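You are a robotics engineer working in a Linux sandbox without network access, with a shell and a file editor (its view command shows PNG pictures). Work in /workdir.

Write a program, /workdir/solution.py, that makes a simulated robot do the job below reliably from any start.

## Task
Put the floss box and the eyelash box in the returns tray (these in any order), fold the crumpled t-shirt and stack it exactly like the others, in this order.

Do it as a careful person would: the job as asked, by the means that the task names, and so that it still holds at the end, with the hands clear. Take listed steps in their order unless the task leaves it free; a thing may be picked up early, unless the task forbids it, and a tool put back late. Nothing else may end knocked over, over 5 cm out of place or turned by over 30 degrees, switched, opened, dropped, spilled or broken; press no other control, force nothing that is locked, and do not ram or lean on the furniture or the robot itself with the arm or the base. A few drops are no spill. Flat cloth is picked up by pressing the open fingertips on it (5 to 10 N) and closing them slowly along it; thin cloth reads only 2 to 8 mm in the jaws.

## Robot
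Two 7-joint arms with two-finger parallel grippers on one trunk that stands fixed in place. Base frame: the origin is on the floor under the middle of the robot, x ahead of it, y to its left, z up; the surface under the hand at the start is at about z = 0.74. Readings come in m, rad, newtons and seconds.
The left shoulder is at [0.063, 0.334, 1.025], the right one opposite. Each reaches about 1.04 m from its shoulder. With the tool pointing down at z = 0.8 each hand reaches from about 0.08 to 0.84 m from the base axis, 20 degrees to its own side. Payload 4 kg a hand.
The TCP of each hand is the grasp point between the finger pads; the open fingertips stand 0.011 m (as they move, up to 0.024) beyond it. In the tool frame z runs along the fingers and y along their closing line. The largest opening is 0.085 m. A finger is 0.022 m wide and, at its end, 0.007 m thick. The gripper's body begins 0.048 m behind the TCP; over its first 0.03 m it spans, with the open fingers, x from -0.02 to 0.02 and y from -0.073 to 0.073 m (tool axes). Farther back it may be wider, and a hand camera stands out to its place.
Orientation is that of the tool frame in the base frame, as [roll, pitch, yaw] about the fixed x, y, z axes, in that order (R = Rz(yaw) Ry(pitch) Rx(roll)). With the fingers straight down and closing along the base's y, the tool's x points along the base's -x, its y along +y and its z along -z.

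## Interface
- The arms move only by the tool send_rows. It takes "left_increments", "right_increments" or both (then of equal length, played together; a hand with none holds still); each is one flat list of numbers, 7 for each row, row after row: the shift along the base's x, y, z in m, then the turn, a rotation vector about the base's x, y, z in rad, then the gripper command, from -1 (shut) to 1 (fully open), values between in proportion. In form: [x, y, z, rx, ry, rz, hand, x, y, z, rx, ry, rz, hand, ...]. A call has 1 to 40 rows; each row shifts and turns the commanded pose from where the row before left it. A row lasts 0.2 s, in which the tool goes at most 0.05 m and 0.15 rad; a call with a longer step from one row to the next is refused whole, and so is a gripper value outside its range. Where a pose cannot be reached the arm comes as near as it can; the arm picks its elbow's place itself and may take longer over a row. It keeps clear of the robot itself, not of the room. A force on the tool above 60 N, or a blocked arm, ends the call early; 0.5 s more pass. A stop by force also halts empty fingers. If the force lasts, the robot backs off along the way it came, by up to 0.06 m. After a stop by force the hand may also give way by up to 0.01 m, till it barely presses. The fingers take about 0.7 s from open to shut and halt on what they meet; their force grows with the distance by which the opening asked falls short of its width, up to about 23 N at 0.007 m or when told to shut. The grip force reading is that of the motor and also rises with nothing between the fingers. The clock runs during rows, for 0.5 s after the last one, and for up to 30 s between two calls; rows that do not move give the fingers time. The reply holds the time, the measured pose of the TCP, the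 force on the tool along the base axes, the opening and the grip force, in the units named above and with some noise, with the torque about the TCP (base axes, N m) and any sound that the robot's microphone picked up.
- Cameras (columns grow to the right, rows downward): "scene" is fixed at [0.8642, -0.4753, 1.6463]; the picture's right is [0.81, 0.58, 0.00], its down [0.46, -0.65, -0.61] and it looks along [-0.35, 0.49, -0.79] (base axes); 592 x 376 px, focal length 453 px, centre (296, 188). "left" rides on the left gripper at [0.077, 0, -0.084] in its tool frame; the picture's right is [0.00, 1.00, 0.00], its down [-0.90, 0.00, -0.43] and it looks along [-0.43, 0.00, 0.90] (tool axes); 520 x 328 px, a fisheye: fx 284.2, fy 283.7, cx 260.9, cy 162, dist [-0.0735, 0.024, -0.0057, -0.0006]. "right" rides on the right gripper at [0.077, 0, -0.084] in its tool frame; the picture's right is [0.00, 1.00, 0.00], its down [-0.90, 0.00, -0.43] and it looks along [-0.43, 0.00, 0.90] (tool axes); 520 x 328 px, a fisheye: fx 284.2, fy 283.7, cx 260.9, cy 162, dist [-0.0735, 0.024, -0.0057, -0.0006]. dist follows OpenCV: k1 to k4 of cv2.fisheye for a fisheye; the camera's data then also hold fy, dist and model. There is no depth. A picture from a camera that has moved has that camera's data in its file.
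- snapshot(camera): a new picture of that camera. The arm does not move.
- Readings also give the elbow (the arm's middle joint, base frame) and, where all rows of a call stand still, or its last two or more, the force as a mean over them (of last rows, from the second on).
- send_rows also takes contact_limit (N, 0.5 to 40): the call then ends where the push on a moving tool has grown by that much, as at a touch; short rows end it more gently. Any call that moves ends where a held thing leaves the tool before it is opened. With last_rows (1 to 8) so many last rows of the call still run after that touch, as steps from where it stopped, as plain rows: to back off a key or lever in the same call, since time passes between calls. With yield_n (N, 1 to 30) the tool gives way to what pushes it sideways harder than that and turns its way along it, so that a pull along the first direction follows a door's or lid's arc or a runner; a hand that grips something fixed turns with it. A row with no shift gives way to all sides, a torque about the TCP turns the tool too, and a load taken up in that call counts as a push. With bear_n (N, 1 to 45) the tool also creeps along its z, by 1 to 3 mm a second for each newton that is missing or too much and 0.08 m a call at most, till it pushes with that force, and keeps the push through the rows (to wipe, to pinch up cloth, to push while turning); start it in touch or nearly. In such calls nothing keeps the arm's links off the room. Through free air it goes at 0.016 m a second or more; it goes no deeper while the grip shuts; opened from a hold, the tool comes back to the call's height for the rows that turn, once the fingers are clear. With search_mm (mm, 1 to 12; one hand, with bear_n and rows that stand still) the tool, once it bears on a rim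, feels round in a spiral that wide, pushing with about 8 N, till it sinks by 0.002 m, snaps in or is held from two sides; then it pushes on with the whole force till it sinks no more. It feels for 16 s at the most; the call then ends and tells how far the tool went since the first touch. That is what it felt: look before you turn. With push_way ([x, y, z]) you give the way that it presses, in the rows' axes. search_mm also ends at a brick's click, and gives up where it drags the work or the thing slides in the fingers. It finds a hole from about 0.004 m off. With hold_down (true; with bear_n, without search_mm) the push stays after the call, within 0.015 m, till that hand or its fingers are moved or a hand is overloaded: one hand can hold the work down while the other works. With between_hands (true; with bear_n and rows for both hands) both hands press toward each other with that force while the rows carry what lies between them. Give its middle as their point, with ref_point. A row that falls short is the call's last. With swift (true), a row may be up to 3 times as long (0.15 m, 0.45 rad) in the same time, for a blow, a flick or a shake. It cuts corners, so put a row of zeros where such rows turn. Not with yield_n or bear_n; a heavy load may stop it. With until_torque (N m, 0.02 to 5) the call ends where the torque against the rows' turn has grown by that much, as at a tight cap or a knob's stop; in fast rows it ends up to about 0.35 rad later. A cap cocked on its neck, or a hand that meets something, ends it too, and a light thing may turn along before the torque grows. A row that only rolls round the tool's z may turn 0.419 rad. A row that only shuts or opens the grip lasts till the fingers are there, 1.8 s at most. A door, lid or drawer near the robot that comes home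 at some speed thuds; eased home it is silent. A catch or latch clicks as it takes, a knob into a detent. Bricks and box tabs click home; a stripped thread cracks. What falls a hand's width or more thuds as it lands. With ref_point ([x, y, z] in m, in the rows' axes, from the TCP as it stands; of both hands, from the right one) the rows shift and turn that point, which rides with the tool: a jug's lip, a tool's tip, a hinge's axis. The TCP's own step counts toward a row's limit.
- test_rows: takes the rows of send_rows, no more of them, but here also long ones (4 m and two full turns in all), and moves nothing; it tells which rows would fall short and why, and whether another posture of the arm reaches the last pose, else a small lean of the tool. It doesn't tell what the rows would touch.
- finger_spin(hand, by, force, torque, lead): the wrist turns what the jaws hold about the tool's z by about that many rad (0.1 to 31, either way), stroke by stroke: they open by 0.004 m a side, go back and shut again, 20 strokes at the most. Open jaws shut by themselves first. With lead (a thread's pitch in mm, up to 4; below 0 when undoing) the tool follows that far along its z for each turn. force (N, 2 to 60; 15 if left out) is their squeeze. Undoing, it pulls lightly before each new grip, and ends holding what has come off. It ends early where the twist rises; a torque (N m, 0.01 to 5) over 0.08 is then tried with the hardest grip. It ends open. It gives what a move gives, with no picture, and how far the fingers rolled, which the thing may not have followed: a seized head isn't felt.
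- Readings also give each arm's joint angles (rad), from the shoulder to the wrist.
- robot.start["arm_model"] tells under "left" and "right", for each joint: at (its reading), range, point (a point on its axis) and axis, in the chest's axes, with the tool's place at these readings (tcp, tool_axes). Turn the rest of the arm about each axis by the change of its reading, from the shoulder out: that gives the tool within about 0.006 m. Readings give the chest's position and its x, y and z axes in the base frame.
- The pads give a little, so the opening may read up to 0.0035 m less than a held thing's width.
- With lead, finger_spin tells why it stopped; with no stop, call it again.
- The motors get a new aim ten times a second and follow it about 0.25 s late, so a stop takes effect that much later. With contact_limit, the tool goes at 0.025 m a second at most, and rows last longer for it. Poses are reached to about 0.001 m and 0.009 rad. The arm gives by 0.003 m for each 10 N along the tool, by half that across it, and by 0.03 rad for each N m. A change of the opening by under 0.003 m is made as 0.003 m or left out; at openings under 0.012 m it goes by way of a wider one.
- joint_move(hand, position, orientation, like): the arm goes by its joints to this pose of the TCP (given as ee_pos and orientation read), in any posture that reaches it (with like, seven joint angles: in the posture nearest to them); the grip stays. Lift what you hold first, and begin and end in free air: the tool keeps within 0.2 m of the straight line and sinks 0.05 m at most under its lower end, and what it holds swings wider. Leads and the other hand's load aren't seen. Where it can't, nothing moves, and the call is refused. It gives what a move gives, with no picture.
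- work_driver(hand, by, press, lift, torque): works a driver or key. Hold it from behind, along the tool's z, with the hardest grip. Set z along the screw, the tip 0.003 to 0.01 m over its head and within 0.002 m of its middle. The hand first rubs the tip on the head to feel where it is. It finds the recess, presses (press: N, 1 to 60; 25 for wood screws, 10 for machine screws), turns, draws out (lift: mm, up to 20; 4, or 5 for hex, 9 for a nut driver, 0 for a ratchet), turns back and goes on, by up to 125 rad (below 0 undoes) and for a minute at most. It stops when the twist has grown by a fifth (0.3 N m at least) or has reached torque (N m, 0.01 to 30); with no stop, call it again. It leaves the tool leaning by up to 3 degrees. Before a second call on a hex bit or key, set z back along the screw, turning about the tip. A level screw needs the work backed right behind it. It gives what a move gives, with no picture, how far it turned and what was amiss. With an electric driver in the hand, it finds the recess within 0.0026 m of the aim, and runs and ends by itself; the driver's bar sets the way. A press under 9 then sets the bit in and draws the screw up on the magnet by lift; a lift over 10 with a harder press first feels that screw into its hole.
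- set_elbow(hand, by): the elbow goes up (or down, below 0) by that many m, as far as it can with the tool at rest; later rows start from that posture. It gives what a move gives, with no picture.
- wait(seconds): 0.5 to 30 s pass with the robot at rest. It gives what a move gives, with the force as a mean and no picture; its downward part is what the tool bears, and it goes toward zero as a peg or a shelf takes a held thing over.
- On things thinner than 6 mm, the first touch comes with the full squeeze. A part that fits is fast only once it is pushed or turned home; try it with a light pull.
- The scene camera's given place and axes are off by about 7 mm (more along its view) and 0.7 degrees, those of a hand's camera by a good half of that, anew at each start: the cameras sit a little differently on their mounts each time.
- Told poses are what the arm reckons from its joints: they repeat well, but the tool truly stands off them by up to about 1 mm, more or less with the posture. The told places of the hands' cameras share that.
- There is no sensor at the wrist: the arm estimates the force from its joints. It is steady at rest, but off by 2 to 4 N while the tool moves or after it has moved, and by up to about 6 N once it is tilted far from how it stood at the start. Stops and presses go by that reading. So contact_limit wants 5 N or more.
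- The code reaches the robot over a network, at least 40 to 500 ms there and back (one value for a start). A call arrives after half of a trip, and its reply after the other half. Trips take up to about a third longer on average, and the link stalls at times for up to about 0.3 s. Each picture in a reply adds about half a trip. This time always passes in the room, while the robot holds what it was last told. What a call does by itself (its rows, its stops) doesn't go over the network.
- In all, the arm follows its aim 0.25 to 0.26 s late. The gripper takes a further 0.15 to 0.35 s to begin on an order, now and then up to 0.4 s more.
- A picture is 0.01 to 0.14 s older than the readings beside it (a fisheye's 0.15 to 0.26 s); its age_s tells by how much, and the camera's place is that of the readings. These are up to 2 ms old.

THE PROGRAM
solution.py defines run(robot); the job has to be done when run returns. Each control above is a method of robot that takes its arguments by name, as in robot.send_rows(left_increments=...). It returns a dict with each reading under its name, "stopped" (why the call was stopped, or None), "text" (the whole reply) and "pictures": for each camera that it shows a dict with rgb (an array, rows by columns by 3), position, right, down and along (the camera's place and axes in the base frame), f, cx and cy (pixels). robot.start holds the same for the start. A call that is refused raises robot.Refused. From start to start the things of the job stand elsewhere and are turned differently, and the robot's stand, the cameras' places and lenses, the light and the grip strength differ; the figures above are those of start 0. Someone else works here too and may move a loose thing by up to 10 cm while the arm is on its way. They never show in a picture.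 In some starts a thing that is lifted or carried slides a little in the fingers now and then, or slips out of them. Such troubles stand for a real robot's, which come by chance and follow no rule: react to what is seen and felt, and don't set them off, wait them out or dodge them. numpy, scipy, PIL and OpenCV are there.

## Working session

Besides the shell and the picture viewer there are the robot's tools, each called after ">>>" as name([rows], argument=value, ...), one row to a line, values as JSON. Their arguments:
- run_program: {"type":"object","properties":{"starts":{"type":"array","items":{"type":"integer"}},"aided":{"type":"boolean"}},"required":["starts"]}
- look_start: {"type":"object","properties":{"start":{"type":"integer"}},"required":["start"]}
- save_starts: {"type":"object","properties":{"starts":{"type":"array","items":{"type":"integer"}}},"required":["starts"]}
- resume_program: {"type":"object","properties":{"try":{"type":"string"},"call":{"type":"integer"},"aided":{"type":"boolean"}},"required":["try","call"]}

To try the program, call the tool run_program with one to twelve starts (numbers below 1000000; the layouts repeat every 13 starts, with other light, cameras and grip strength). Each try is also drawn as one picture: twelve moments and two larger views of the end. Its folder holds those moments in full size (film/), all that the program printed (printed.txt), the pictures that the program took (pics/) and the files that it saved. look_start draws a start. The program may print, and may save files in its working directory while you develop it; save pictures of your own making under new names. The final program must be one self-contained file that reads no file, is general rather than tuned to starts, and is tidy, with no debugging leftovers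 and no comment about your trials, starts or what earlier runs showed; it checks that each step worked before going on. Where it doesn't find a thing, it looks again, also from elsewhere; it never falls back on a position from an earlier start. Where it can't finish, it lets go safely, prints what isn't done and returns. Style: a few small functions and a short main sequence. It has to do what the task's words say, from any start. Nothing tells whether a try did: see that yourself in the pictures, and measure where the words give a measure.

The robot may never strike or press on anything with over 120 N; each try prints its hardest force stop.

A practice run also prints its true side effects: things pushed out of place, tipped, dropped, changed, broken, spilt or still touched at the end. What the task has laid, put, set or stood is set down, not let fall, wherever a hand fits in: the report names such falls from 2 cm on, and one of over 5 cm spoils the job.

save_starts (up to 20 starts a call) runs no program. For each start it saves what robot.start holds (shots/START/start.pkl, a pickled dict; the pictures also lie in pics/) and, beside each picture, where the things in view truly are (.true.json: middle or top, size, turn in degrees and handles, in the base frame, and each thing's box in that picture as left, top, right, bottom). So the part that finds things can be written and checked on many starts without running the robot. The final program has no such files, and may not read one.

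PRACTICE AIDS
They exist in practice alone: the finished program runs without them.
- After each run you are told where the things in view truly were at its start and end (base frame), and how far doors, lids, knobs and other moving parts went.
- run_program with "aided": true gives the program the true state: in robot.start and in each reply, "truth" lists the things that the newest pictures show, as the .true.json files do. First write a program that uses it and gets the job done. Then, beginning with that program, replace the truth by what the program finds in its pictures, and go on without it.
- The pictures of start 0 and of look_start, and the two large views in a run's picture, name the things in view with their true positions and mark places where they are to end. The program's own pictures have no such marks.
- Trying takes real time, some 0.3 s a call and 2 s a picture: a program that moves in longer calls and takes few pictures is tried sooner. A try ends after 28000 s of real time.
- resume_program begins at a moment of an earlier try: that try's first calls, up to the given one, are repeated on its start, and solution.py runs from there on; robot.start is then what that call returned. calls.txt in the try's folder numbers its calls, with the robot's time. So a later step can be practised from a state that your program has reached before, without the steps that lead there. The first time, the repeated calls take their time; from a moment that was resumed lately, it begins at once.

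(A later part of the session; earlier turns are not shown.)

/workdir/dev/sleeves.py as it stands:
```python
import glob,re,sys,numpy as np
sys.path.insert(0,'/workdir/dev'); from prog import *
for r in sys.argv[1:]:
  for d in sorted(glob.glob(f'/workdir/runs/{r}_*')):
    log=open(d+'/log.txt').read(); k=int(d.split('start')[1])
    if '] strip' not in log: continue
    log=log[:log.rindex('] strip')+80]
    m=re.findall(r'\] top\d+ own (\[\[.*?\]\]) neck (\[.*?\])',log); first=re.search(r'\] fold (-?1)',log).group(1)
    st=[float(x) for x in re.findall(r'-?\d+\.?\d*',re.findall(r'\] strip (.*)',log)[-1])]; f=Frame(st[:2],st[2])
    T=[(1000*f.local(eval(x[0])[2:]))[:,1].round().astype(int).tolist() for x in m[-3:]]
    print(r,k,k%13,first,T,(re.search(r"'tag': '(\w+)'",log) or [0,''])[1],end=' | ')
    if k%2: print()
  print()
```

```bash
cd /workdir; sed -n 520,960p dev/prog.py
```

```text
    def shirt(self, z=TABLE + 0.006):
        """The outline of the loose shirt."""
        for x, by in ((0.69, 0), (0.62, 0.05), (0.76, -0.05)):
            views = self.eyes.from_both_sides(x, self.middle + by)
            found = outlines((merged(views, cloth, z) > 0.55) & (self.pile.gap(GRID) > 0.008))
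            if found:
                note("outline", views, found[0])
                self.shirt_centre = found[0].mean(0)
                return found[0]
        raise Trouble("the shirt is not to be seen")


# ---------------------------------------------------------------- the boxes

def box_grasp(place, lean, opening):
    grasp = tips_at([*place.origin, TABLE + 0.003], tool(wrap(place.yaw + 50, 180) - 50, lean), place.size[1])
    return grasp._replace(opening=opening)


def pick_box(arms, table, box):
    """Grips a box with the left hand, or with the right where only that reaches; returns the hand."""
    hand, lean = ("left", 20) if in_reach("left", shifted(box_grasp(table.places[box], 20, OPEN), 0.08 * UP)) else ("right", 0)
    for _ in range(3):
        place, aside = table.places[box], {OTHER[hand]: resting(OTHER[hand])}
        above, hover = ({hand: within_reach(hand, shifted(box_grasp(place, lean, OPEN), z * UP)), **aside} for z in (0.18, 0.08))
        arms.go(above, hover, hover)
        if hand in table.eyes.good and not table.spot(box, [table.eyes.view(hand)], nearby=True):
            raise Trouble(f"the {box.name} has gone from under the hand")
        now = table.places[box]
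        if distance(now.origin, place.origin) < 0.015 and abs(wrap(now.yaw - place.yaw, 180)) < 10:
            break
    off = max((0, -0.008, 0.008), key=lambda t: min(0.003, *table.room([now.at(0, t + side * 0.055) for side in SIDE.values()])))
    note("off", off)
    grasp = box_grasp(Frame(now.at(0, off), now.yaw, box.size), lean, box.size[1] + 0.026)
    arms.go({hand: shifted(grasp, 0.03 * UP)})
    if arms.go({hand: grasp}, contact_limit=10):
        raise Trouble(f"the fingers did not get round the {box.name}")
    arms.grip([hand], box.size[1] - 0.0035)
    check_box(arms, hand, box)
    return hand


def check_box(arms, hand, box):
    note("box", arms.width(hand), arms.state[hand + "_finger_force"])
    if not -0.002 < arms.width(hand) - box.size[1] < 0.004:
        raise Trouble(f"the {box.name} is not in the fingers")


def set_box(arms, table, hand, box, place, floor):
    """Carries the held box low over the table and sets it down on a floor."""
    lean = np.degrees(np.arccos(-arms.pose(hand).turn.as_matrix()[2, 2].clip(-1, 1)))
    down = tips_at([*place.origin, floor + 0.003], tool(place.yaw, lean), box.size[1])._replace(opening=arms.opening[hand])
    arms.go({hand: shifted(arms.pose(hand), 0.053 * UP)}, {hand: shifted(down, (TABLE + 0.053 - floor) * UP)})
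    check_box(arms, hand, box)
    table.places[box] = place
    arms.go({hand: down}, contact_limit=10)
    if arms.pose(hand).position[2] > down.position[2] + 0.015:
        raise Trouble(f"something is in the way under the {box.name}")
    arms.grip([hand], box.size[1] + 0.01)
    arms.rise([hand], 0.06)
    arms.rise([hand], 0.1)


def hand_over_place(table, box):
    """A free place near the edge that both hands reach."""
    shirt = max(outlines((merged(table.eyes.first, cloth, TABLE) > 0.55) & (table.pile.gap(GRID) > 0.05)), key=area)
    spots = [np.array([table.edge + x, y]) for x in (0.065, 0.09) for y in np.arange(-0.3, -0.1, 0.01)]
    room = lambda spot: min(distance(shirt, spot).min(), table.room(spot), 0.075) + 0.05 * spot[1]
    return Frame(max((spot for spot in spots if cv2.pointPolygonTest(shirt.astype(np.float32), tuple(spot), False) < 0), key=room), -55, box.size)


def return_box(arms, table, box, along, yaw):
    """Puts a box in the tray, so far along it and so turned."""
    for _ in range(8):
        table.find(TRAY)
        table.find(box)
        tray = table.places[TRAY]
        if tray.gap(table.places[box].origin) < -0.02:
            return
        with attempt(arms):
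            hand = pick_box(arms, table, box)
            if hand == "left":
                set_box(arms, table, hand, box, Frame(tray.at(along, 0), wrap(tray.yaw + yaw + 5, 180) - 5, box.size), TABLE + 0.004)
            else:
                set_box(arms, table, hand, box, hand_over_place(table, box), TABLE)
    raise Trouble(f"the {box.name} did not get into the tray")


# ---------------------------------------------------------------- the shirt

def pinch(arms, table, grasps, opening, z=TABLE - 0.0005):
    """Presses the open fingertips on the cloth and shuts them; grasps go from hand to (spot, turn)."""
    empty = list(grasps)
    for inward in (0, 0.006, 0.012):
        down = {}
        for hand in empty:
            spot, turn = grasps[hand]
            down[hand] = tips_at([*spot + inward * heading(bearing(table.shirt_centre - spot)), z - inward / 10], turn, opening)
        arms.go({hand: shifted(pose, 0.06 * UP) for hand, pose in down.items()})
        arms.go(down, down, speed=0.1)
        arms.grip(empty, 0)
        empty = [hand for hand in empty if arms.width(hand) < 0.0008]
        if not empty:
            break
        note("missed", empty)
        arms.rise(empty, 0.03)
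    check_hold(arms, grasps)


def check_hold(arms, hands):
    note("snap")
    note("hold", {hand: (arms.width(hand), arms.state[hand + "_ft_force"], arms.state[hand + "_finger_force"]) for hand in hands})
    if min(arms.width(hand) for hand in hands) < 0.0008:
        raise Trouble("the cloth is not in the fingers")


def release(arms, hands, opening):
    arms.grip(hands, opening)
    arms.rise(hands, 0.07)


def hang(arms, table, middle, half_spans, way_up, way_down):
    """Lifts the pinched shirt, draws it taut from one half span toward another and lays it down.

    A point of a way gives the distance from the table's edge, the height and the hands' lean.
    """
    def abreast(half_span, out, z, lean):
        spots = {hand: np.array([table.edge + out, middle + side * half_span]) for hand, side in SIDE.items()}
        return {hand: tips_at([*spot, max(z, table.height(spot) + 0.006)], tool(0, lean)) for hand, spot in spots.items()}

    half_span, widest = min(half_spans), half_spans[1]
    arms.go(*(abreast(half_span, *point) for point in way_up), speed=0.2)
    if arms.go(abreast(widest, *way_up[-1]), contact_limit=8):
        widest = distance(*(arms.pose(hand).position for hand in SIDE)) / 2 - 0.004
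    note("hang", half_spans, widest)
    check_hold(arms, SIDE)
    arms.go(*(abreast(widest, *point) for point in way_down), speed=0.2)
    release(arms, SIDE, 0.03)


def tips_of(table, outline):
    """A tip of the shirt for each hand: its ends if it lies stretched out, or else the two handiest corners."""
    hull = cv2.convexHull(outline[table.room(outline) > 0.025].astype(np.float32))[:, 0].astype(float)
    if area(outline) > 0.07 or np.ptp(outline[:, 1]) > 0.44:
        return hull[hull[:, 1].argmax()], hull[hull[:, 1].argmin()]
    corners = max(combinations(hull, 3), key=lambda three: distance(three, np.roll(three, 1, 0)).sum())
    return min(permutations(corners, 2), key=lambda two: distance(two, [shoulder(hand)[:2] for hand in SIDE]).sum())


def tip_grasp(table, hand, outline, tip, ahead):
    """The spot and turn for pinching a tip, as square to it as reach and the things beside it allow."""
    inward = bearing(outline[distance(outline, tip) < 0.05].mean(0) - tip)
    wish = ahead + np.clip(wrap(inward - ahead), -55, 55)

    def cost(choice):
        inset, twist, lean = choice
        pose = tips_at([*tip + inset * heading(inward), TABLE], tool(wish + twist, lean), 0.06)
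        cramped = max(0, 0.008 - table.room(pose.position + pose.turn.apply(FINGERS)).min())
        return not in_reach(hand, shifted(pose, 0.06 * UP)), 300 * cramped + 30 * inset + abs(twist) / 60 + lean / 45

    inset, twist, lean = min(product((0.012, 0.024, 0.036), range(-90, 91, 10), (0, 12, 25, 45)), key=cost)
    note("tip", hand, inset, round(wish), twist, lean)
    return tip + inset * heading(inward), tool(wish + twist, lean)


def hang_by_tips(arms, table, outline):
    """Lifts a crumpled shirt by two tips, lets it down past the table's edge and draws it onto the table."""
    tips = tips_of(table, outline)
    ahead = np.clip(wrap(bearing(tips[0] - tips[1]) - 98), -40, 40)
    grasps = {hand: tip_grasp(table, hand, outline, tip, ahead) for hand, tip in zip(SIDE, tips)}
    note("tips", np.round(tips, 3).tolist(), ahead, {hand: (g[0].round(3), g[1].as_euler("xyz", True).round()) for hand, g in grasps.items()})
    pinch(arms, table, grasps, 0.06, TABLE)
    hang(arms, table, table.lane(np.array([(0, HALF_WIDTH), (0.25, HALF_WIDTH)])), (min(distance(*tips) / 2, 0.17), 0.22),
         [(0.15, 0.93, 10), (0.1, 1.13, 20), (-0.05, 1.13, 20)],
         [(-0.05, 0.97, 20), (0.14, 0.84, 25), (0.275, 0.83, 35), (0.3, 0.75, 35)])


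def near_end(outline):
    """The frame at the middle of the shirt's near end, heading into the shirt, with its width as size."""
    corners = [outline[np.argmin(outline @ heading(-side * 40))] for side in SIDE.values()]
    rough = Frame(np.mean(corners, 0), bearing(corners[0] - corners[1]) - 90)
    body = rectangle(outline[rough.local(outline)[:, 0] < 0.14])
    end = Frame(body.origin, rough.yaw + wrap(body.yaw - rough.yaw, 90))
    s, t = end.local(outline).T
    sides = [np.median(t[(abs(s) < 0.05) & (side * t > 0)]) for side in SIDE.values()]
    return Frame(end.at(np.median(s[(s < 0) & (abs(t) < 0.06)]), np.mean(sides)), end.yaw, sides[0] - sides[1])


def hem_corners(outline, hem):
    """The left and right corners of the near end, in its frame."""
    local = hem.local(outline)
    return np.array([local[np.argmax(local @ (-1, side))] for side in SIDE.values()])


def hem_shows(outline):
    hem = near_end(outline)
    corners = hem_corners(outline, hem)
    note("hem", hem.origin.round(3), round(hem.yaw, 1), round(hem.size, 3), corners.round(3).tolist(), round(hem.local(outline)[:, 0].max(), 3), round(area(outline), 4))
    return area(outline) > 0.068 and -0.035 < hem.size / 2 - HALF_WIDTH < 0.02 and abs(corners[:, 1]).min() > 0.095


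def hang_by_hem(arms, table, outline):
    """Lifts the shirt by its hem and lays it down again collar first, toward the robot."""
    hem = near_end(outline)
    corners = hem_corners(outline, hem)
    grasps = {hand: (hem.at(s + 0.011, t - SIDE[hand] * 0.01), tool(hem.yaw, 25)) for hand, (s, t) in zip(SIDE, corners)}
    pinch(arms, table, grasps, 0.035)
    half_span = distance(*corners) / 2 - 0.012
    hang(arms, table, table.middle + corners[:, 1].mean(), (half_span, min(half_span + 0.02, HALF_WIDTH - 0.015)),
         [(0.175, 0.96, 35), (0.305, 1.22, 60), (0.465, 1.22, 80)],
         [(0.47, 1.19, 80), (0.435, 1.14, 72), (0.205, 0.9, 45), (0.065, 0.77, 28), (0.017, 0.747, 25)])


def spread_shirt(arms, table):
    """Gets the shirt's body to lie flat with its hem at the robot; returns its outline."""
    for count in range(8):
        outline = table.shirt()
        hem = near_end(outline)
        with attempt(arms):
            if not hem_shows(outline):
                hang_by_tips(arms, table, outline)
            elif min(distance(collar_of(outline, hem, side), hem.origin) for side in SIDE.values()) < LENGTH - 0.04:
                hang_by_hem(arms, table, outline)
            elif hem.size < 2 * HALF_WIDTH - 0.025 and count < 3:
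                hang_by_hem(arms, table, outline)
            else:
                return outline
    raise Trouble("the shirt does not lie flat")


def collar_of(outline, hem, side):
    """The middle of the line through the collar's two points, told by a side that is not yet folded."""
    s, t = hem.local(outline).T
    across = side * np.arange(-0.028, 0.081, 0.004)
    shape = np.interp(abs(across), *COLLAR)

    def misfit(middle):
        top = np.array([np.max(s[abs(t - middle - by) < 0.003], initial=0) for by in across]) - shape
        return np.std(top), np.mean(top), middle

    best = min(map(misfit, side * (hem.size / 2 - HALF_WIDTH) + np.arange(-0.04, 0.041, 0.002)))
    note("collar", np.round(best, 4), np.round([np.max(s[abs(t - best[2] - by) < 0.003], initial=0) for by in np.arange(-0.1, 0.101, 0.01)], 3))
    return hem.at(*best[1:])


def fold_side(arms, table, shirt, side, far, from_hem):
    """Pinches both ends of a fold line, lifts it till the side hangs free, and lays the side under the body."""
    half = table.pile.size[1] / 2
    holds = {far: (shirt.size - 0.04, half - P["taper"], 0.004, tool(shirt.yaw - SIDE[far] * 10, 48)),
             OTHER[far]: (from_hem, half + P["flare"], -0.004, tool(shirt.yaw + SIDE[far] * 5, 25))}

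    def line(inward, z):
        return {hand: tips_at(shirt.at(s + taut, side * (t - inward), TABLE + z), turn) for hand, (s, t, taut, turn) in holds.items()}

    arms.go({hand: pose._replace(opening=0.035) for hand, pose in line(0, 0.17).items()})
    pinch(arms, table, {hand: (shirt.at(s, side * t), turn) for hand, (s, t, _, turn) in holds.items()}, 0.035)
    arms.go(*(line(*point) for point in P["arc"][side == SIDE[far]]), speed=0.15)
    check_hold(arms, SIDE)
    arms.go(line(*P["mid"]), line(0.003, 0.008), speed=0.12)
    release(arms, SIDE, 0.025)
    arms.go({far: Pose(shirt.at(0.27, SIDE[far] * 0.2, 0.98), arms.pose(far).turn, 0.025)})


def edge_of(outline, shirt, side, along):
    """How far the cloth reaches to one side at places along the shirt."""
    s, t = shirt.local(outline).T
    return np.array([np.max(side * t[abs(s - place) < 0.004], initial=0) for place in along])


def bulge(outline, hem, side):
    """How far anything sticks out of a folded side."""
    along = np.arange(0.008, 0.36, 0.008)
    edge = edge_of(outline, hem, side, along)
    return np.max(edge - np.polyval(np.polyfit(along, edge, 1), along))


def strip_of(outline):
    """The frame at the collar's end of the strip, on its middle line."""
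    rough = rectangle(outline)
    along = np.linspace(-0.15, 0.15, 16)
    left, right = (edge_of(outline, rough, side, along) for side in SIDE.values())
    slope, offset = np.polyfit(along, (left - right) / 2, 1)
    strip = Frame(rough.at(0, offset), rough.yaw + np.degrees(slope))
    note("strip", strip.origin.round(3), round(strip.yaw, 1), rough.size.round(3), (left + right)[::3].round(3), round(area(outline) / np.prod(rough.size), 2))
    return Frame(strip.at(strip.local(outline)[:, 0].max(), 0), strip.yaw)


def fold_sides(arms, table, outline):
    """Folds the flat shirt to a strip as wide as the pile; returns the strip."""
    hem = near_end(outline)
    middle = hem.origin
    far = nearer_hand(hem.at(LENGTH, 0))
    for side, width in ((-SIDE[far], HALF_WIDTH + table.pile.size[1] / 2), (SIDE[far], table.pile.size[1])):
        spine = collar_of(outline, hem, side) - middle
        for from_hem in (0.014, 0.06, 0.014):
            with attempt(arms):
                fold_side(arms, table, Frame(middle, bearing(spine), np.hypot(*spine)), side, far, from_hem)
            outline = table.shirt(TABLE + 0.008)
            hem = near_end(outline)
            note("fold", side, hem.origin.round(3), round(hem.yaw, 1), round(hem.size, 3), "bulge", round(bulge(outline, hem, side), 4))
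            if hem.size < width + 0.025 and bulge(outline, hem, side) < 0.005:
                break
        if abs(hem.size - width) > 0.04:
            raise Trouble("a side of the shirt did not fold")
        middle = hem.at(0, side * (HALF_WIDTH - hem.size / 2))
    return strip_of(outline)


def astride(pile, line, roll):
    """Grasps on a line across the strip, leaning toward each other as far as reaching the pile asks."""
    near = nearer_hand(pile.origin)
    out = pile.origin - shoulder(OTHER[near])[:2]
    far_lean = np.clip(SIDE[near] * (bearing(out) - pile.yaw), 15, 55)
    holds = {near: (0.04, np.clip(72 - far_lean, 25, 50)), OTHER[near]: (0.045 + 0.013 * share(np.hypot(*out), 1.05, 1.08), far_lean)}
    return {hand: (line.at(0, SIDE[hand] * t), turned(tool(line.yaw - SIDE[hand] * 90, lean), [*-line.axes[1], 0], roll))
            for hand, (t, lean) in holds.items()}


def holding(grasps, z):
    return {hand: tips_at([*spot, z], turn) for hand, (spot, turn) in grasps.items()}


def over_pile(pile, s, t, z, roll=90):
    return holding(astride(pile, Frame(pile.at(s, t), pile.yaw), roll), TABLE + pile.size[2] + z)


def shortfall(pile):
    """How far the hands stay short of the place over which the collar is to touch down."""
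    def reached(s):
        return all(np.linalg.norm(wrist_from_shoulder(*hold)) < P["reach"] for z in (0.16, 0.215) for hold in over_pile(pile, s, 0, z).items())

    return next((by for by in np.arange(0, 0.1, 0.002) if reached(P["far"] - by)), 0.1)


def fold_in_half(arms, table, strip):
    """Pinches the strip a pile's length from the collar and lifts it till both halves hang together."""
    length = table.pile.size[0] + P["short"] - min(0.014, P["cut"] * shortfall(table.pile))

    def grasps(s, roll):
        return astride(table.pile, Frame(strip.at(s - length, 0), strip.yaw), roll)

    pinch(arms, table, grasps(0, 0), 0.06)
    arms.go(*(holding(grasps(s, roll), TABLE + z) for s, z, roll in P["lift"]), speed=0.15)
    check_hold(arms, SIDE)


def lay_on_pile(arms, pile):
    """Lays the hanging shirt down collar first; a slight swing makes up for what the arms don't reach."""
    def over(s, z, roll=90):
        return over_pile(pile, s, 0, z, roll)

    ahead, swing = P["far"] - shortfall(pile), min(P["gain"] * shortfall(pile), 0.07)
    arms.go(over(-0.06, 0.24, 85), over(min(ahead - swing, 0), 0.225, 88), over(ahead - swing, 0.215), speed=0.12)
    arms.robot.wait(seconds=1.5)
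    check_hold(arms, SIDE)
    note("lay", round(ahead, 3), round(swing, 3))
    arms.go(over(ahead - swing / 2, 0.215), over(ahead, 0.2), over(ahead - 0.008, 0.152), over(P["end"] - pile.size[0] / 2, 0.012, 65), speed=P["v"])
    loose = {hand: shifted(arms.pose(hand), 0.008 * UP)._replace(opening=0.028) for hand in SIDE}
    arms.go(loose, loose, speed=0.02)
    arms.go(*({hand: shifted(pose, pose.turn.apply([0, 0, -back]) + up * UP) for hand, pose in loose.items()} for back, up in ((0.05, 0), (0.11, 0.08))), speed=0.15)


def top_of(table):
    """The colours of the pile's new top, and its outline."""
    colours = table.eyes.from_above(table.pile.origin).flat(TABLE + table.pile.size[2] + 0.02)
    found = outlines((cloth(colours) > 0.55) & (table.pile.gap(GRID) < 0.06))
    if not found:
        raise Trouble("the pile is not to be seen")
    note("top", table, colours, found[0])
    return colours, found[0]


def square_up(arms, table):
    """Nudges in the shoulders where they overhang the pile, and pats the top flat."""
    pile, hand = table.pile, nearer_hand(table.pile.origin)
    half, outline = pile.size[1] / 2, top_of(table)[1]

    def at(s, t, z, opening=0.0):
        return {hand: tips_at(pile.at(s, t, TABLE + pile.size[2] + z), tool(pile.yaw, 55), opening)}

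    for side, s in product(SIDE.values(), (0.085, 0.05)):
        if edge_of(outline, pile, side, [s]) > half + P["over"]:
            note("push", side, s)
            beside, home = at(s, side * (half + 0.045), 0.008), at(s, side * (half - P["in"]), 0.008)
            arms.go(at(s, side * (half + 0.045), 0.08), beside)
            arms.go(home, home, beside, speed=0.06)
            arms.rise([hand], 0.07)
    if P["peek"]: top_of(table)
    for s in (-0.09, -0.04, 0.01, 0.06):
        arms.go(*(at(s, 0, z, 0.06) for z in (0.072, 0.012, 0.012, 0.072)), speed=0.15)


def check_pile(table):
    """Compares the pile with what it was before the shirt came."""
    pile, (colours, outline) = table.pile, top_of(table)
    note("print", np.nanmean(orange(colours)[pile.gap(GRID) < 0]))
    if pile.gap(outline).max() > 0.025 or area(outline) < 0.75 * np.prod(pile.size[:2]):
        raise Trouble("the shirt does not lie square on the pile")
    if np.nanmean(orange(colours)[pile.gap(GRID) < 0]) < 0.015:
        raise Trouble("the shirt's print does not face up")


def fold_and_stack(arms, table):
    for _ in range(2):
        with attempt(arms):
            strip = fold_sides(arms, table, spread_shirt(arms, table))
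            table.pile = find_pile(table.eyes, table.pile.origin, feel_top(arms, table.pile))
            fold_in_half(arms, table, strip)
            lay_on_pile(arms, table.pile)
            break
    else:
        raise Trouble("the shirt did not get onto the pile")
    square_up(arms, table)
    check_pile(table)


def run(robot):
    arms = Arms(robot)
    to_do = ["eyelash box into the tray", "floss box into the tray", "t-shirt folded and stacked"]
    try:
        arms.unfold()
        table = Table(Eyes(arms))
        return_box(arms, table, EYELASH, -0.04, -90)
        to_do.pop(0)
        return_box(arms, table, FLOSS, 0.039, 0)
        to_do.pop(0)
        fold_and_stack(arms, table)
    except (Trouble, robot.Refused) as trouble:
        print(f"Not done: {', '.join(to_do)} ({trouble})")
        let_go(arms)
```

>>> run_program(starts=[628,641,654,634,647,660,625,638,651,632,645,658], aided=true)

```text
start 628: the program ran to its end; ended at 348 s after 166 calls; force stops 0; side effects: none; picture: runs/050_start628/film.png
truly, at the start (base frame, m): floss box middle [0.588, 0.247, 0.752], turned -18.0 degrees; returns top [0.753, 0.304, 0.744], turned -64.0 degrees; eyelash box middle [0.616, -0.31, 0.75], turned 159.0 degrees; pink t-shirt middle [0.743, 0.032, 0.752], its own corners (two of the hem, then the upper outer ends) [[0.894, 0.083, 0.762], [0.69, 0.04, 0.771], [0.666, -0.2, 0.741], [0.63, 0.129, 0.753]], the middle of its top edge [0.797, 0.017, 0.742], 42% lying open; returns tray middle [0.753, 0.304, 0.76], turned -64.0 degrees
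truly, at the end (base frame, m): floss box middle [0.782, 0.321, 0.756], turned 115.0 degrees; returns top [0.753, 0.304, 0.744], turned -64.0 degrees; eyelash box middle [0.718, 0.289, 0.754], turned -154.0 degrees; pink t-shirt middle [0.835, -0.405, 0.816], its own corners (two of the hem, then the upper outer ends) [[0.896, -0.336, 0.804], [0.911, -0.431, 0.805], [0.875, -0.35, 0.819], [0.9, -0.425, 0.809]], the middle of its top edge [0.952, -0.395, 0.804], 27% lying open; folded pink t-shirt middle [0.856, -0.404, 0.792], turned -79.0 degrees; folded pink t-shirt middle [0.856, -0.399, 0.771], turned -78.0 degrees; folded pink t-shirt middle [0.864, -0.403, 0.75], turned -81.0 degrees; returns tray middle [0.753, 0.304, 0.76], turned -64.0 degrees

start 641: the program ran to its end; ended at 283 s after 156 calls; force stops 0; side effects: none; picture: runs/050_start641/film.png
truly, at the start (base frame, m): floss box middle [0.588, 0.247, 0.752], turned -18.0 degrees; returns top [0.753, 0.304, 0.744], turned -64.0 degrees; eyelash box middle [0.616, -0.31, 0.75], turned 159.0 degrees; pink t-shirt middle [0.743, 0.032, 0.752], its own corners (two of the hem, then the upper outer ends) [[0.894, 0.083, 0.762], [0.69, 0.04, 0.771], [0.666, -0.2, 0.741], [0.63, 0.129, 0.753]], the middle of its top edge [0.797, 0.017, 0.742], 42% lying open; returns tray middle [0.753, 0.304, 0.76], turned -64.0 degrees
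truly, at the end (base frame, m): floss box middle [0.789, 0.322, 0.756], turned 116.0 degrees; returns top [0.753, 0.304, 0.744], turned -64.0 degrees; eyelash box middle [0.719, 0.288, 0.754], turned -154.0 degrees; pink t-shirt middle [0.835, -0.406, 0.818], its own corners (two of the hem, then the upper outer ends) [[0.908, -0.315, 0.812], [0.929, -0.433, 0.806], [0.861, -0.386, 0.807], [0.855, -0.384, 0.821]], the middle of its top edge [0.939, -0.409, 0.804], 25% lying open; folded pink t-shirt middle [0.856, -0.404, 0.792], turned -79.0 degrees; folded pink t-shirt middle [0.856, -0.399, 0.771], turned -78.0 degrees; folded pink t-shirt middle [0.864, -0.403, 0.75], turned -81.0 degrees; returns tray middle [0.753, 0.304, 0.76], turned -64.0 degrees
Trying again: a move was stopped: stopped in row 7 (right hand): the held thing left the tool; the commanded pose is now the measured one

start 654: the program ran to its end; ended at 277 s after 141 calls; force stops 0; side effects: none; picture: runs/050_start654/film.png
truly, at the start (base frame, m): floss box middle [0.588, 0.247, 0.752], turned -18.0 degrees; returns top [0.753, 0.304, 0.744], turned -64.0 degrees; eyelash box middle [0.616, -0.31, 0.75], turned 159.0 degrees; pink t-shirt middle [0.743, 0.032, 0.752], its own corners (two of the hem, then the upper outer ends) [[0.894, 0.083, 0.762], [0.69, 0.04, 0.771], [0.666, -0.2, 0.741], [0.63, 0.129, 0.753]], the middle of its top edge [0.797, 0.017, 0.742], 42% lying open; returns tray middle [0.753, 0.304, 0.76], turned -64.0 degrees
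truly, at the end (base frame, m): floss box middle [0.788, 0.325, 0.756], turned 117.0 degrees; returns top [0.753, 0.304, 0.744], turned -64.0 degrees; eyelash box middle [0.716, 0.287, 0.754], turned -154.0 degrees; pink t-shirt middle [0.842, -0.402, 0.817], its own corners (two of the hem, then the upper outer ends) [[0.911, -0.332, 0.805], [0.929, -0.421, 0.804], [0.865, -0.355, 0.821], [0.853, -0.349, 0.822]], the middle of its top edge [0.951, -0.407, 0.804], 26% lying open; folded pink t-shirt middle [0.856, -0.404, 0.792], turned -79.0 degrees; folded pink t-shirt middle [0.856, -0.399, 0.771], turned -78.0 degrees; folded pink t-shirt middle [0.864, -0.403, 0.75], turned -81.0 degrees; returns tray middle [0.753, 0.304, 0.76], turned -64.0 degrees

start 634: the program ran to its end; ended at 581 s after 257 calls; force stops 0; side effects: none; picture: runs/050_start634/film.png
truly, at the start (base frame, m): floss box middle [0.578, 0.235, 0.752], turned -15.0 degrees; returns top [0.739, 0.258, 0.744], turned -108.0 degrees; eyelash box middle [0.573, -0.362, 0.75], turned 164.0 degrees; pink t-shirt middle [0.743, -0.013, 0.752], its own corners (two of the hem, then the upper outer ends) [[0.876, 0.074, 0.763], [0.69, -0.019, 0.771], [0.726, -0.257, 0.741], [0.61, 0.053, 0.753]], the middle of its top edge [0.799, -0.015, 0.742], 42% lying open
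truly, at the end (base frame, m): floss box middle [0.781, 0.246, 0.756], turned 72.0 degrees; returns top [0.739, 0.258, 0.744], turned -108.0 degrees; eyelash box middle [0.703, 0.272, 0.754], turned -18.0 degrees; pink t-shirt middle [0.702, -0.119, 0.745], its own corners (two of the hem, then the upper outer ends) [[0.728, 0.076, 0.741], [0.523, 0.044, 0.752], [0.507, -0.257, 0.755], [0.942, -0.139, 0.742]], the middle of its top edge [0.745, -0.309, 0.742], 87% lying open; folded pink t-shirt middle [0.76, -0.456, 0.792], turned -85.0 degrees; folded pink t-shirt middle [0.761, -0.452, 0.771], turned -84.0 degrees; returns tray middle [0.739, 0.258, 0.76], turned -108.0 degrees; folded pink t-shirt middle [0.768, -0.459, 0.75], turned -87.0 degrees
Trying again: a side of the shirt did not fold
Trying again: a move was stopped: stopped in row 3 (left hand): the arm was blocked (hand on the other arm); the commanded pose is now the measured one
Trying again: the shirt does not lie flat
Not done: t-shirt folded and stacked (the shirt did not get onto the pile)

start 647: the program ran to its end; ended at 346 s after 150 calls; force stops 0; side effects: none; picture: runs/050_start647/film.png
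truly, at the start (base frame, m): floss box middle [0.578, 0.235, 0.752], turned -15.0 degrees; returns top [0.739, 0.258, 0.744], turned -108.0 degrees; eyelash box middle [0.573, -0.362, 0.75], turned 164.0 degrees; pink t-shirt middle [0.743, -0.013, 0.752], its own corners (two of the hem, then the upper outer ends) [[0.876, 0.074, 0.763], [0.69, -0.019, 0.771], [0.726, -0.257, 0.741], [0.61, 0.053, 0.753]], the middle of its top edge [0.799, -0.015, 0.742], 42% lying open; returns tray middle [0.739, 0.258, 0.76], turned -108.0 degrees
truly, at the end (base frame, m): floss box middle [0.776, 0.245, 0.756], turned 72.0 degrees; returns top [0.739, 0.258, 0.744], turned -108.0 degrees; eyelash box middle [0.702, 0.27, 0.754], turned -18.0 degrees; pink t-shirt middle [0.756, -0.454, 0.817], its own corners (two of the hem, then the upper outer ends) [[0.835, -0.386, 0.813], [0.848, -0.481, 0.808], [0.805, -0.456, 0.809], [0.79, -0.428, 0.825]], the middle of its top edge [0.86, -0.457, 0.804], 26% lying open; folded pink t-shirt middle [0.761, -0.456, 0.792], turned -85.0 degrees; folded pink t-shirt middle [0.761, -0.452, 0.771], turned -84.0 degrees; folded pink t-shirt middle [0.768, -0.459, 0.75], turned -87.0 degrees; returns tray middle [0.739, 0.258, 0.76], turned -108.0 degrees

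start 660: the program ran to its end; ended at 378 s after 213 calls; force stops 0; side effects: none; picture: runs/050_start660/film.png
truly, at the start (base frame, m): floss box middle [0.578, 0.235, 0.752], turned -15.0 degrees; returns top [0.739, 0.258, 0.744], turned -108.0 degrees; eyelash box middle [0.573, -0.362, 0.75], turned 164.0 degrees; pink t-shirt middle [0.743, -0.013, 0.752], its own corners (two of the hem, then the upper outer ends) [[0.876, 0.074, 0.763], [0.69, -0.019, 0.771], [0.726, -0.257, 0.741], [0.61, 0.053, 0.753]], the middle of its top edge [0.799, -0.015, 0.742], 42% lying open; returns tray middle [0.739, 0.258, 0.76], turned -108.0 degrees; folded pink t-shirt middle [0.76, -0.456, 0.792], turned -85.0 degrees; folded pink t-shirt middle [0.761, -0.452, 0.771], turned -84.0 degrees; folded pink t-shirt middle [0.768, -0.459, 0.75], turned -87.0 degrees
truly, at the end (base frame, m): floss box middle [0.776, 0.248, 0.756], turned 72.0 degrees; returns top [0.739, 0.258, 0.744], turned -108.0 degrees; eyelash box middle [0.7, 0.273, 0.754], turned -18.0 degrees; pink t-shirt middle [0.753, -0.458, 0.816], its own corners (two of the hem, then the upper outer ends) [[0.825, -0.393, 0.806], [0.83, -0.482, 0.804], [0.821, -0.416, 0.813], [0.835, -0.441, 0.803]], the middle of its top edge [0.859, -0.482, 0.804], 28% lying open; folded pink t-shirt middle [0.761, -0.456, 0.792], turned -85.0 degrees; folded pink t-shirt middle [0.761, -0.452, 0.771], turned -84.0 degrees; folded pink t-shirt middle [0.768, -0.459, 0.75], turned -87.0 degrees; returns tray middle [0.739, 0.258, 0.76], turned -108.0 degrees

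start 625: the program ran to its end; ended at 271 s after 142 calls; force stops 0; side effects: none; picture: runs/050_start625/film.png
truly, at the start (base frame, m): floss box middle [0.56, 0.291, 0.752], turned -7.0 degrees; returns top [0.754, 0.329, 0.744], turned -75.0 degrees; eyelash box middle [0.607, -0.238, 0.75], turned 172.0 degrees; pink t-shirt middle [0.715, 0.03, 0.752], its own corners (two of the hem, then the upper outer ends) [[0.812, 0.156, 0.763], [0.667, 0.007, 0.771], [0.78, -0.206, 0.741], [0.568, 0.048, 0.753]], the middle of its top edge [0.769, 0.047, 0.742], 42% lying open; returns tray middle [0.754, 0.329, 0.76], turned -75.0 degrees
truly, at the end (base frame, m): floss box middle [0.791, 0.343, 0.756], turned 105.0 degrees; returns top [0.754, 0.329, 0.744], turned -75.0 degrees; eyelash box middle [0.714, 0.32, 0.754], turned -165.0 degrees; pink t-shirt middle [0.813, -0.347, 0.817], its own corners (two of the hem, then the upper outer ends) [[0.899, -0.327, 0.809], [0.869, -0.377, 0.806], [0.875, -0.348, 0.804], [0.878, -0.38, 0.818]], the middle of its top edge [0.917, -0.382, 0.804], 27% lying open; folded pink t-shirt middle [0.821, -0.352, 0.792], turned -107.0 degrees; folded pink t-shirt middle [0.819, -0.355, 0.771], turned -106.0 degrees; folded pink t-shirt middle [0.823, -0.36, 0.75], turned -108.0 degrees; returns tray middle [0.754, 0.329, 0.76], turned -75.0 degrees

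start 638: the program ran to its end; ended at 288 s after 139 calls; force stops 0; side effects: none; picture: runs/050_start638/film.png
truly, at the start (base frame, m): floss box middle [0.56, 0.291, 0.752], turned -7.0 degrees; returns top [0.754, 0.329, 0.744], turned -75.0 degrees; eyelash box middle [0.607, -0.238, 0.75], turned 172.0 degrees; pink t-shirt middle [0.715, 0.03, 0.752], its own corners (two of the hem, then the upper outer ends) [[0.812, 0.156, 0.763], [0.667, 0.007, 0.771], [0.78, -0.206, 0.741], [0.568, 0.048, 0.753]], the middle of its top edge [0.769, 0.047, 0.742], 42% lying open; returns tray middle [0.754, 0.329, 0.76], turned -75.0 degrees; folded pink t-shirt middle [0.821, -0.352, 0.792], turned -107.0 degrees; folded pink t-shirt middle [0.819, -0.355, 0.771], turned -106.0 degrees
truly, at the end (base frame, m): floss box middle [0.79, 0.34, 0.756], turned 105.0 degrees; returns top [0.754, 0.329, 0.744], turned -75.0 degrees; eyelash box middle [0.713, 0.321, 0.754], turned -165.0 degrees; pink t-shirt middle [0.812, -0.352, 0.817], its own corners (two of the hem, then the upper outer ends) [[0.884, -0.335, 0.808], [0.878, -0.409, 0.805], [0.845, -0.323, 0.817], [0.841, -0.373, 0.82]], the middle of its top edge [0.909, -0.375, 0.804], 27% lying open; folded pink t-shirt middle [0.821, -0.352, 0.792], turned -107.0 degrees; folded pink t-shirt middle [0.819, -0.355, 0.771], turned -106.0 degrees; folded pink t-shirt middle [0.823, -0.36, 0.75], turned -108.0 degrees; returns tray middle [0.754, 0.329, 0.76], turned -75.0 degrees

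start 651: the program ran to its end; ended at 273 s after 143 calls; force stops 0; side effects: none; picture: runs/050_start651/film.png
truly, at the start (base frame, m): floss box middle [0.56, 0.291, 0.752], turned -7.0 degrees; returns top [0.754, 0.329, 0.744], turned -75.0 degrees; eyelash box middle [0.607, -0.238, 0.75], turned 172.0 degrees; pink t-shirt middle [0.715, 0.03, 0.752], its own corners (two of the hem, then the upper outer ends) [[0.812, 0.156, 0.763], [0.667, 0.007, 0.771], [0.78, -0.206, 0.741], [0.568, 0.048, 0.753]], the middle of its top edge [0.769, 0.047, 0.742], 42% lying open; folded pink t-shirt middle [0.821, -0.352, 0.792], turned -107.0 degrees; folded pink t-shirt middle [0.819, -0.355, 0.771], turned -106.0 degrees; folded pink t-shirt middle [0.823, -0.36, 0.75], turned -108.0 degrees
truly, at the end (base frame, m): floss box middle [0.793, 0.34, 0.756], turned 105.0 degrees; returns top [0.754, 0.329, 0.744], turned -75.0 degrees; eyelash box middle [0.719, 0.323, 0.754], turned -165.0 degrees; pink t-shirt middle [0.81, -0.353, 0.815], its own corners (two of the hem, then the upper outer ends) [[0.911, -0.332, 0.804], [0.886, -0.394, 0.805], [0.861, -0.351, 0.817], [0.83, -0.421, 0.825]], the middle of its top edge [0.914, -0.377, 0.804], 27% lying open; folded pink t-shirt middle [0.821, -0.352, 0.792], turned -107.0 degrees; folded pink t-shirt middle [0.819, -0.355, 0.771], turned -106.0 degrees; folded pink t-shirt middle [0.823, -0.36, 0.75], turned -108.0 degrees; returns tray middle [0.754, 0.329, 0.76], turned -75.0 degrees

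start 632: the program ran to its end; ended at 290 s after 150 calls; force stops 0; side effects: none; picture: runs/050_start632/film.png
truly, at the start (base frame, m): floss box middle [0.552, 0.221, 0.752], turned -20.0 degrees; returns top [0.719, 0.387, 0.744], turned -89.0 degrees; eyelash box middle [0.6, -0.345, 0.75], turned -172.0 degrees; pink t-shirt middle [0.77, 0.035, 0.752], its own corners (two of the hem, then the upper outer ends) [[0.924, 0.075, 0.763], [0.717, 0.046, 0.771], [0.677, -0.191, 0.741], [0.664, 0.14, 0.753]], the middle of its top edge [0.822, 0.016, 0.742], 42% lying open; returns tray middle [0.719, 0.387, 0.76], turned -89.0 degrees; folded pink t-shirt middle [0.865, -0.284, 0.792], turned -112.0 degrees; folded pink t-shirt middle [0.862, -0.283, 0.771], turned -111.0 degrees; folded pink t-shirt middle [0.866, -0.289, 0.75], turned -113.0 degrees
truly, at the end (base frame, m): floss box middle [0.761, 0.393, 0.756], turned 90.0 degrees; returns top [0.719, 0.387, 0.744], turned -89.0 degrees; eyelash box middle [0.683, 0.394, 0.754], turned -180.0 degrees; pink t-shirt middle [0.852, -0.288, 0.821], its own corners (two of the hem, then the upper outer ends) [[0.915, -0.295, 0.804], [0.892, -0.341, 0.804], [0.926, -0.301, 0.803], [0.888, -0.333, 0.832]], the middle of its top edge [0.953, -0.314, 0.804], 25% lying open; folded pink t-shirt middle [0.865, -0.284, 0.792], turned -112.0 degrees; folded pink t-shirt middle [0.862, -0.283, 0.771], turned -111.0 degrees; folded pink t-shirt middle [0.866, -0.289, 0.75], turned -113.0 degrees; returns tray middle [0.719, 0.387, 0.76], turned -89.0 degrees

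start 645: the program ran to its end; ended at 365 s after 172 calls; force stops 0; side effects: none; picture: runs/050_start645/film.png
truly, at the start (base frame, m): floss box middle [0.552, 0.221, 0.752], turned -20.0 degrees; returns top [0.719, 0.387, 0.744], turned -89.0 degrees; eyelash box middle [0.6, -0.345, 0.75], turned -172.0 degrees; pink t-shirt middle [0.77, 0.035, 0.752], its own corners (two of the hem, then the upper outer ends) [[0.924, 0.075, 0.763], [0.717, 0.046, 0.771], [0.677, -0.191, 0.741], [0.664, 0.14, 0.753]], the middle of its top edge [0.822, 0.016, 0.742], 42% lying open; folded pink t-shirt middle [0.865, -0.284, 0.792], turned -112.0 degrees; returns tray middle [0.719, 0.387, 0.76], turned -89.0 degrees; folded pink t-shirt middle [0.862, -0.283, 0.771], turned -111.0 degrees
truly, at the end (base frame, m): floss box middle [0.757, 0.39, 0.756], turned 90.0 degrees; returns top [0.719, 0.387, 0.744], turned -89.0 degrees; eyelash box middle [0.678, 0.39, 0.754], turned -180.0 degrees; pink t-shirt middle [0.846, -0.292, 0.818], its own corners (two of the hem, then the upper outer ends) [[0.906, -0.31, 0.804], [0.891, -0.348, 0.804], [0.925, -0.278, 0.803], [0.851, -0.35, 0.821]], the middle of its top edge [0.955, -0.335, 0.804], 26% lying open; folded pink t-shirt middle [0.865, -0.284, 0.792], turned -112.0 degrees; folded pink t-shirt middle [0.862, -0.283, 0.771], turned -111.0 degrees; folded pink t-shirt middle [0.866, -0.289, 0.75], turned -113.0 degrees; returns tray middle [0.719, 0.387, 0.76], turned -89.0 degrees

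start 658: the program ran to its end; ended at 269 s after 142 calls; force stops 0; side effects: none; picture: runs/050_start658/film.png
truly, at the start (base frame, m): floss box middle [0.552, 0.221, 0.752], turned -20.0 degrees; returns top [0.719, 0.387, 0.744], turned -89.0 degrees; eyelash box middle [0.6, -0.345, 0.75], turned -172.0 degrees; pink t-shirt middle [0.77, 0.035, 0.752], its own corners (two of the hem, then the upper outer ends) [[0.924, 0.075, 0.763], [0.717, 0.046, 0.771], [0.677, -0.191, 0.741], [0.664, 0.14, 0.753]], the middle of its top edge [0.822, 0.016, 0.742], 42% lying open; returns tray middle [0.719, 0.387, 0.76], turned -89.0 degrees; folded pink t-shirt middle [0.865, -0.284, 0.792], turned -112.0 degrees; folded pink t-shirt middle [0.862, -0.283, 0.771], turned -111.0 degrees; folded pink t-shirt middle [0.866, -0.289, 0.75], turned -113.0 degrees
truly, at the end (base frame, m): floss box middle [0.759, 0.391, 0.756], turned 90.0 degrees; returns top [0.719, 0.387, 0.744], turned -89.0 degrees; eyelash box middle [0.681, 0.388, 0.754], turned -180.0 degrees; pink t-shirt middle [0.856, -0.279, 0.815], its own corners (two of the hem, then the upper outer ends) [[0.946, -0.277, 0.807], [0.922, -0.311, 0.807], [0.936, -0.269, 0.815], [0.907, -0.335, 0.819]], the middle of its top edge [0.961, -0.312, 0.804], 28% lying open; folded pink t-shirt middle [0.865, -0.284, 0.792], turned -112.0 degrees; folded pink t-shirt middle [0.862, -0.283, 0.771], turned -111.0 degrees; folded pink t-shirt middle [0.866, -0.289, 0.75], turned -113.0 degrees; returns tray middle [0.719, 0.387, 0.76], turned -89.0 degrees
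Trying again: a move was stopped: stopped in row 7 (right hand): the held thing left the tool; the commanded pose is now the measured one
```

```bash
cd /workdir; python3 dev/tab.py 050; cp tmp/z.png tmp/z050.png; python3 dev/sleeves.py 050
```

```text
634 none
625 L1  X strip [160, 156, 142, 130] b[2, 2] t -87 108 W 195>191 s -115 113 neck 101 3>-1 hem 65,51 50,-9 top 43>37
628 L4  X strip [166, 164, 154, 144] b[2, 5] t -93 100 W 193>189 s -118 109 neck 98 -8>-9 hem 51,59 48,-37 top 40>39
632 L8  X strip [152, 156, 148, 142] b[4, 2] t -98 94 W 192>193 s -119 113 neck 90 4>5 hem 50,9 46,-43 top 54>45
638 L1  Y strip [170, 162, 152, 146] b[2, 3] t -97 97 W 194>192 s -113 110 neck 88 6>4 hem 52,36 71,-37 top 46>38
641 L4  Y strip [164, 148, 130, 122] b[2, 2] t -96 107 W 203>201 s -123 99 neck 82 -21>-21 hem 69,77 65,-41 top 54>44
645 L8  Y strip [152, 152, 152, 130] b[4, 10, 9, 13] t -112 83 W 195>189 s -118 109 neck 100 -17>-14 hem 49,-9 48,-51 top 49>45
647 L10 Y strip [158, 144, 126, 118] b[3, 2] t -92 98 W 190>189 s -111 109 neck 94 -7>-10 hem 80,64 82,-32 top 47>41
651 L1  Z strip [178, 162, 146, 136] b[2, 3] t -105 96 W 201>197 s -115 108 neck 96 3>3 hem 81,44 74,-21 top 39>35
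654 L4  Z strip [156, 158, 144, 138] b[2, 2] t -92 96 W 188>187 s -117 105 neck 89 -19>-21 hem 68,56 66,-31 top 52>44
658 L8  Z strip [158, 163, 159, 155] b[3, 2] t -100 104 W 204>204 s -118 111 neck 99 10>10 hem 67,37 57,-4 top 35>34
660 L10 Z strip [162, 164, 158, 160] b[3, 13, 4] t -108 108 W 216>212 s -114 113 neck 94 -35>-35 hem 67,57 66,-33 top 43>36
050 625 1 -1 [[-170, 179], [34, 174], [43, -31]] X | 
050 628 4 1 [[-185, 146], [-184, -64], [28, -78]] X | 050 632 8 -1 [[-138, 162], [35, 159], [32, -41]] X | 050 638 1 -1 [[-181, 170], [37, 167], [32, -9]] Y | 050 641 4 1 [[-167, 196], [-167, -64], [-29, -6]] Y | 
050 645 8 -1 [[39, 60], [57, -24], [64, -41]] Y | 
050 647 10 1 [[-150, 170], [-149, -50], [-23, 17]] Y | 
050 651 1 -1 [[-174, 203], [42, 199], [50, -35]] Z | 
050 654 4 1 [[-162, 174], [-162, -61], [6, 20]] Z | 050 658 8 -1 [[-155, 190], [60, 185], [64, -49]] Z | 050 660 10 1 [[-204, -56], [25, -86], [45, -59]] Z | 
```

View /workdir/tmp/z050.png

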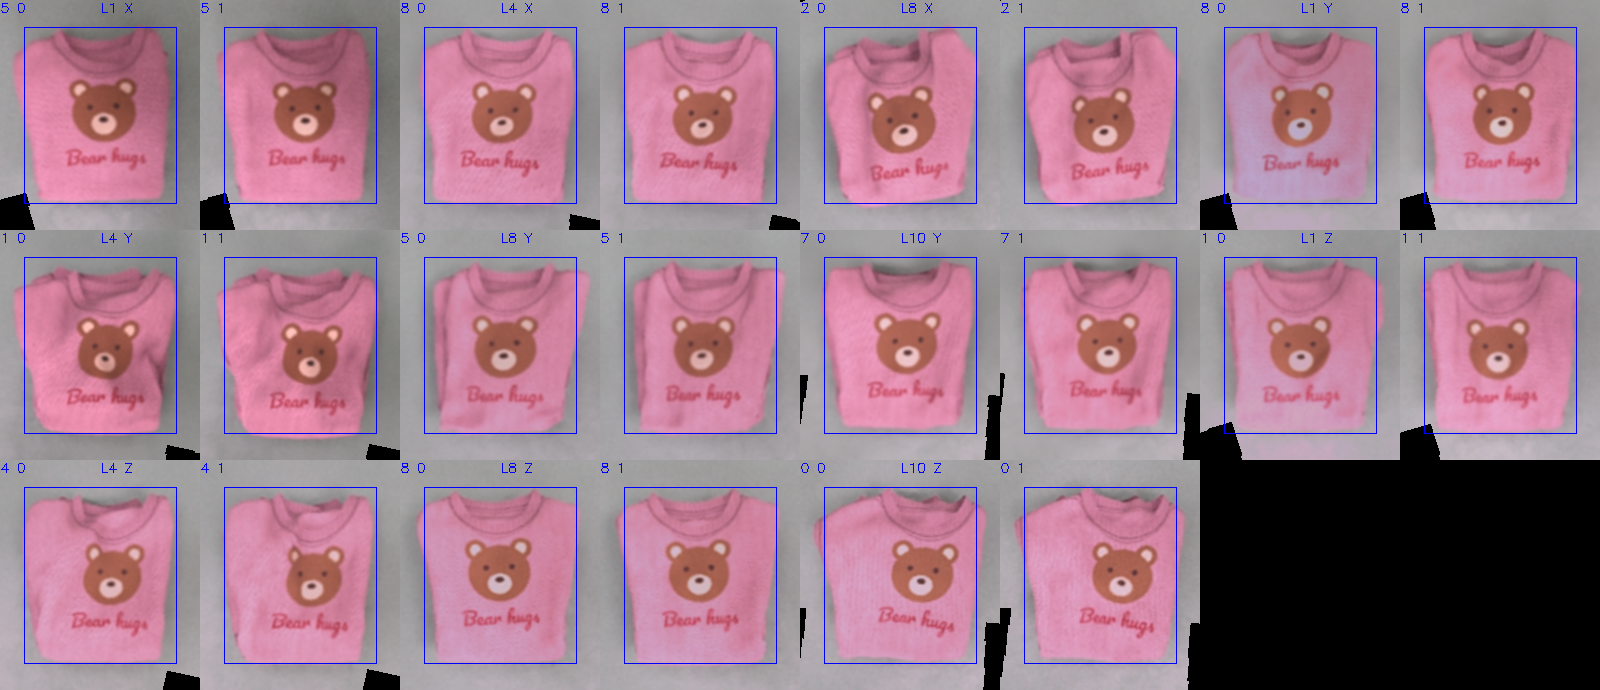

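```bash
cd /workdir; cat dev/seq.py | head -50; cat runs/050_start634/printed.txt | cut -c1-220 | head -80; ls runs/050_start634 | head -60
```

```text
import sys,glob,cv2,numpy as np
R=[cv2.imread(f) for r in sys.argv[1:] for f in sorted(glob.glob(f'/workdir/runs/{r}_*/seq.png'))]; w=max(r.shape[1] for r in R)
cv2.imwrite('/workdir/tmp/z.png',np.vstack([np.pad(r,((0,0),(0,w-r.shape[1]),(0,0))) for r in R]))
Trying again: a side of the shirt did not fold
Trying again: a move was stopped: stopped in row 3 (left hand): the arm was blocked (hand on the other arm); the commanded pose is now the measured one
Trying again: the shirt does not lie flat
Not done: t-shirt folded and stacked (the shirt did not get onto the pile)
calls.txt
film
film.png
log.txt
pics
printed.txt
solution.py
top00.npy
top00.png
top01.npy
top01.png
top02.npy
top02.png
top03.npy
top03.png
top04.npy
top04.png
top05.npy
top05.png
top06.npy
top06.png
top07.npy
top07.png
top08.npy
top08.png
top09.npy
top09.png
top10.npy
top10.png
top11.npy
top11.png
top12.npy
top12.png
top13.npy
top13.png
```

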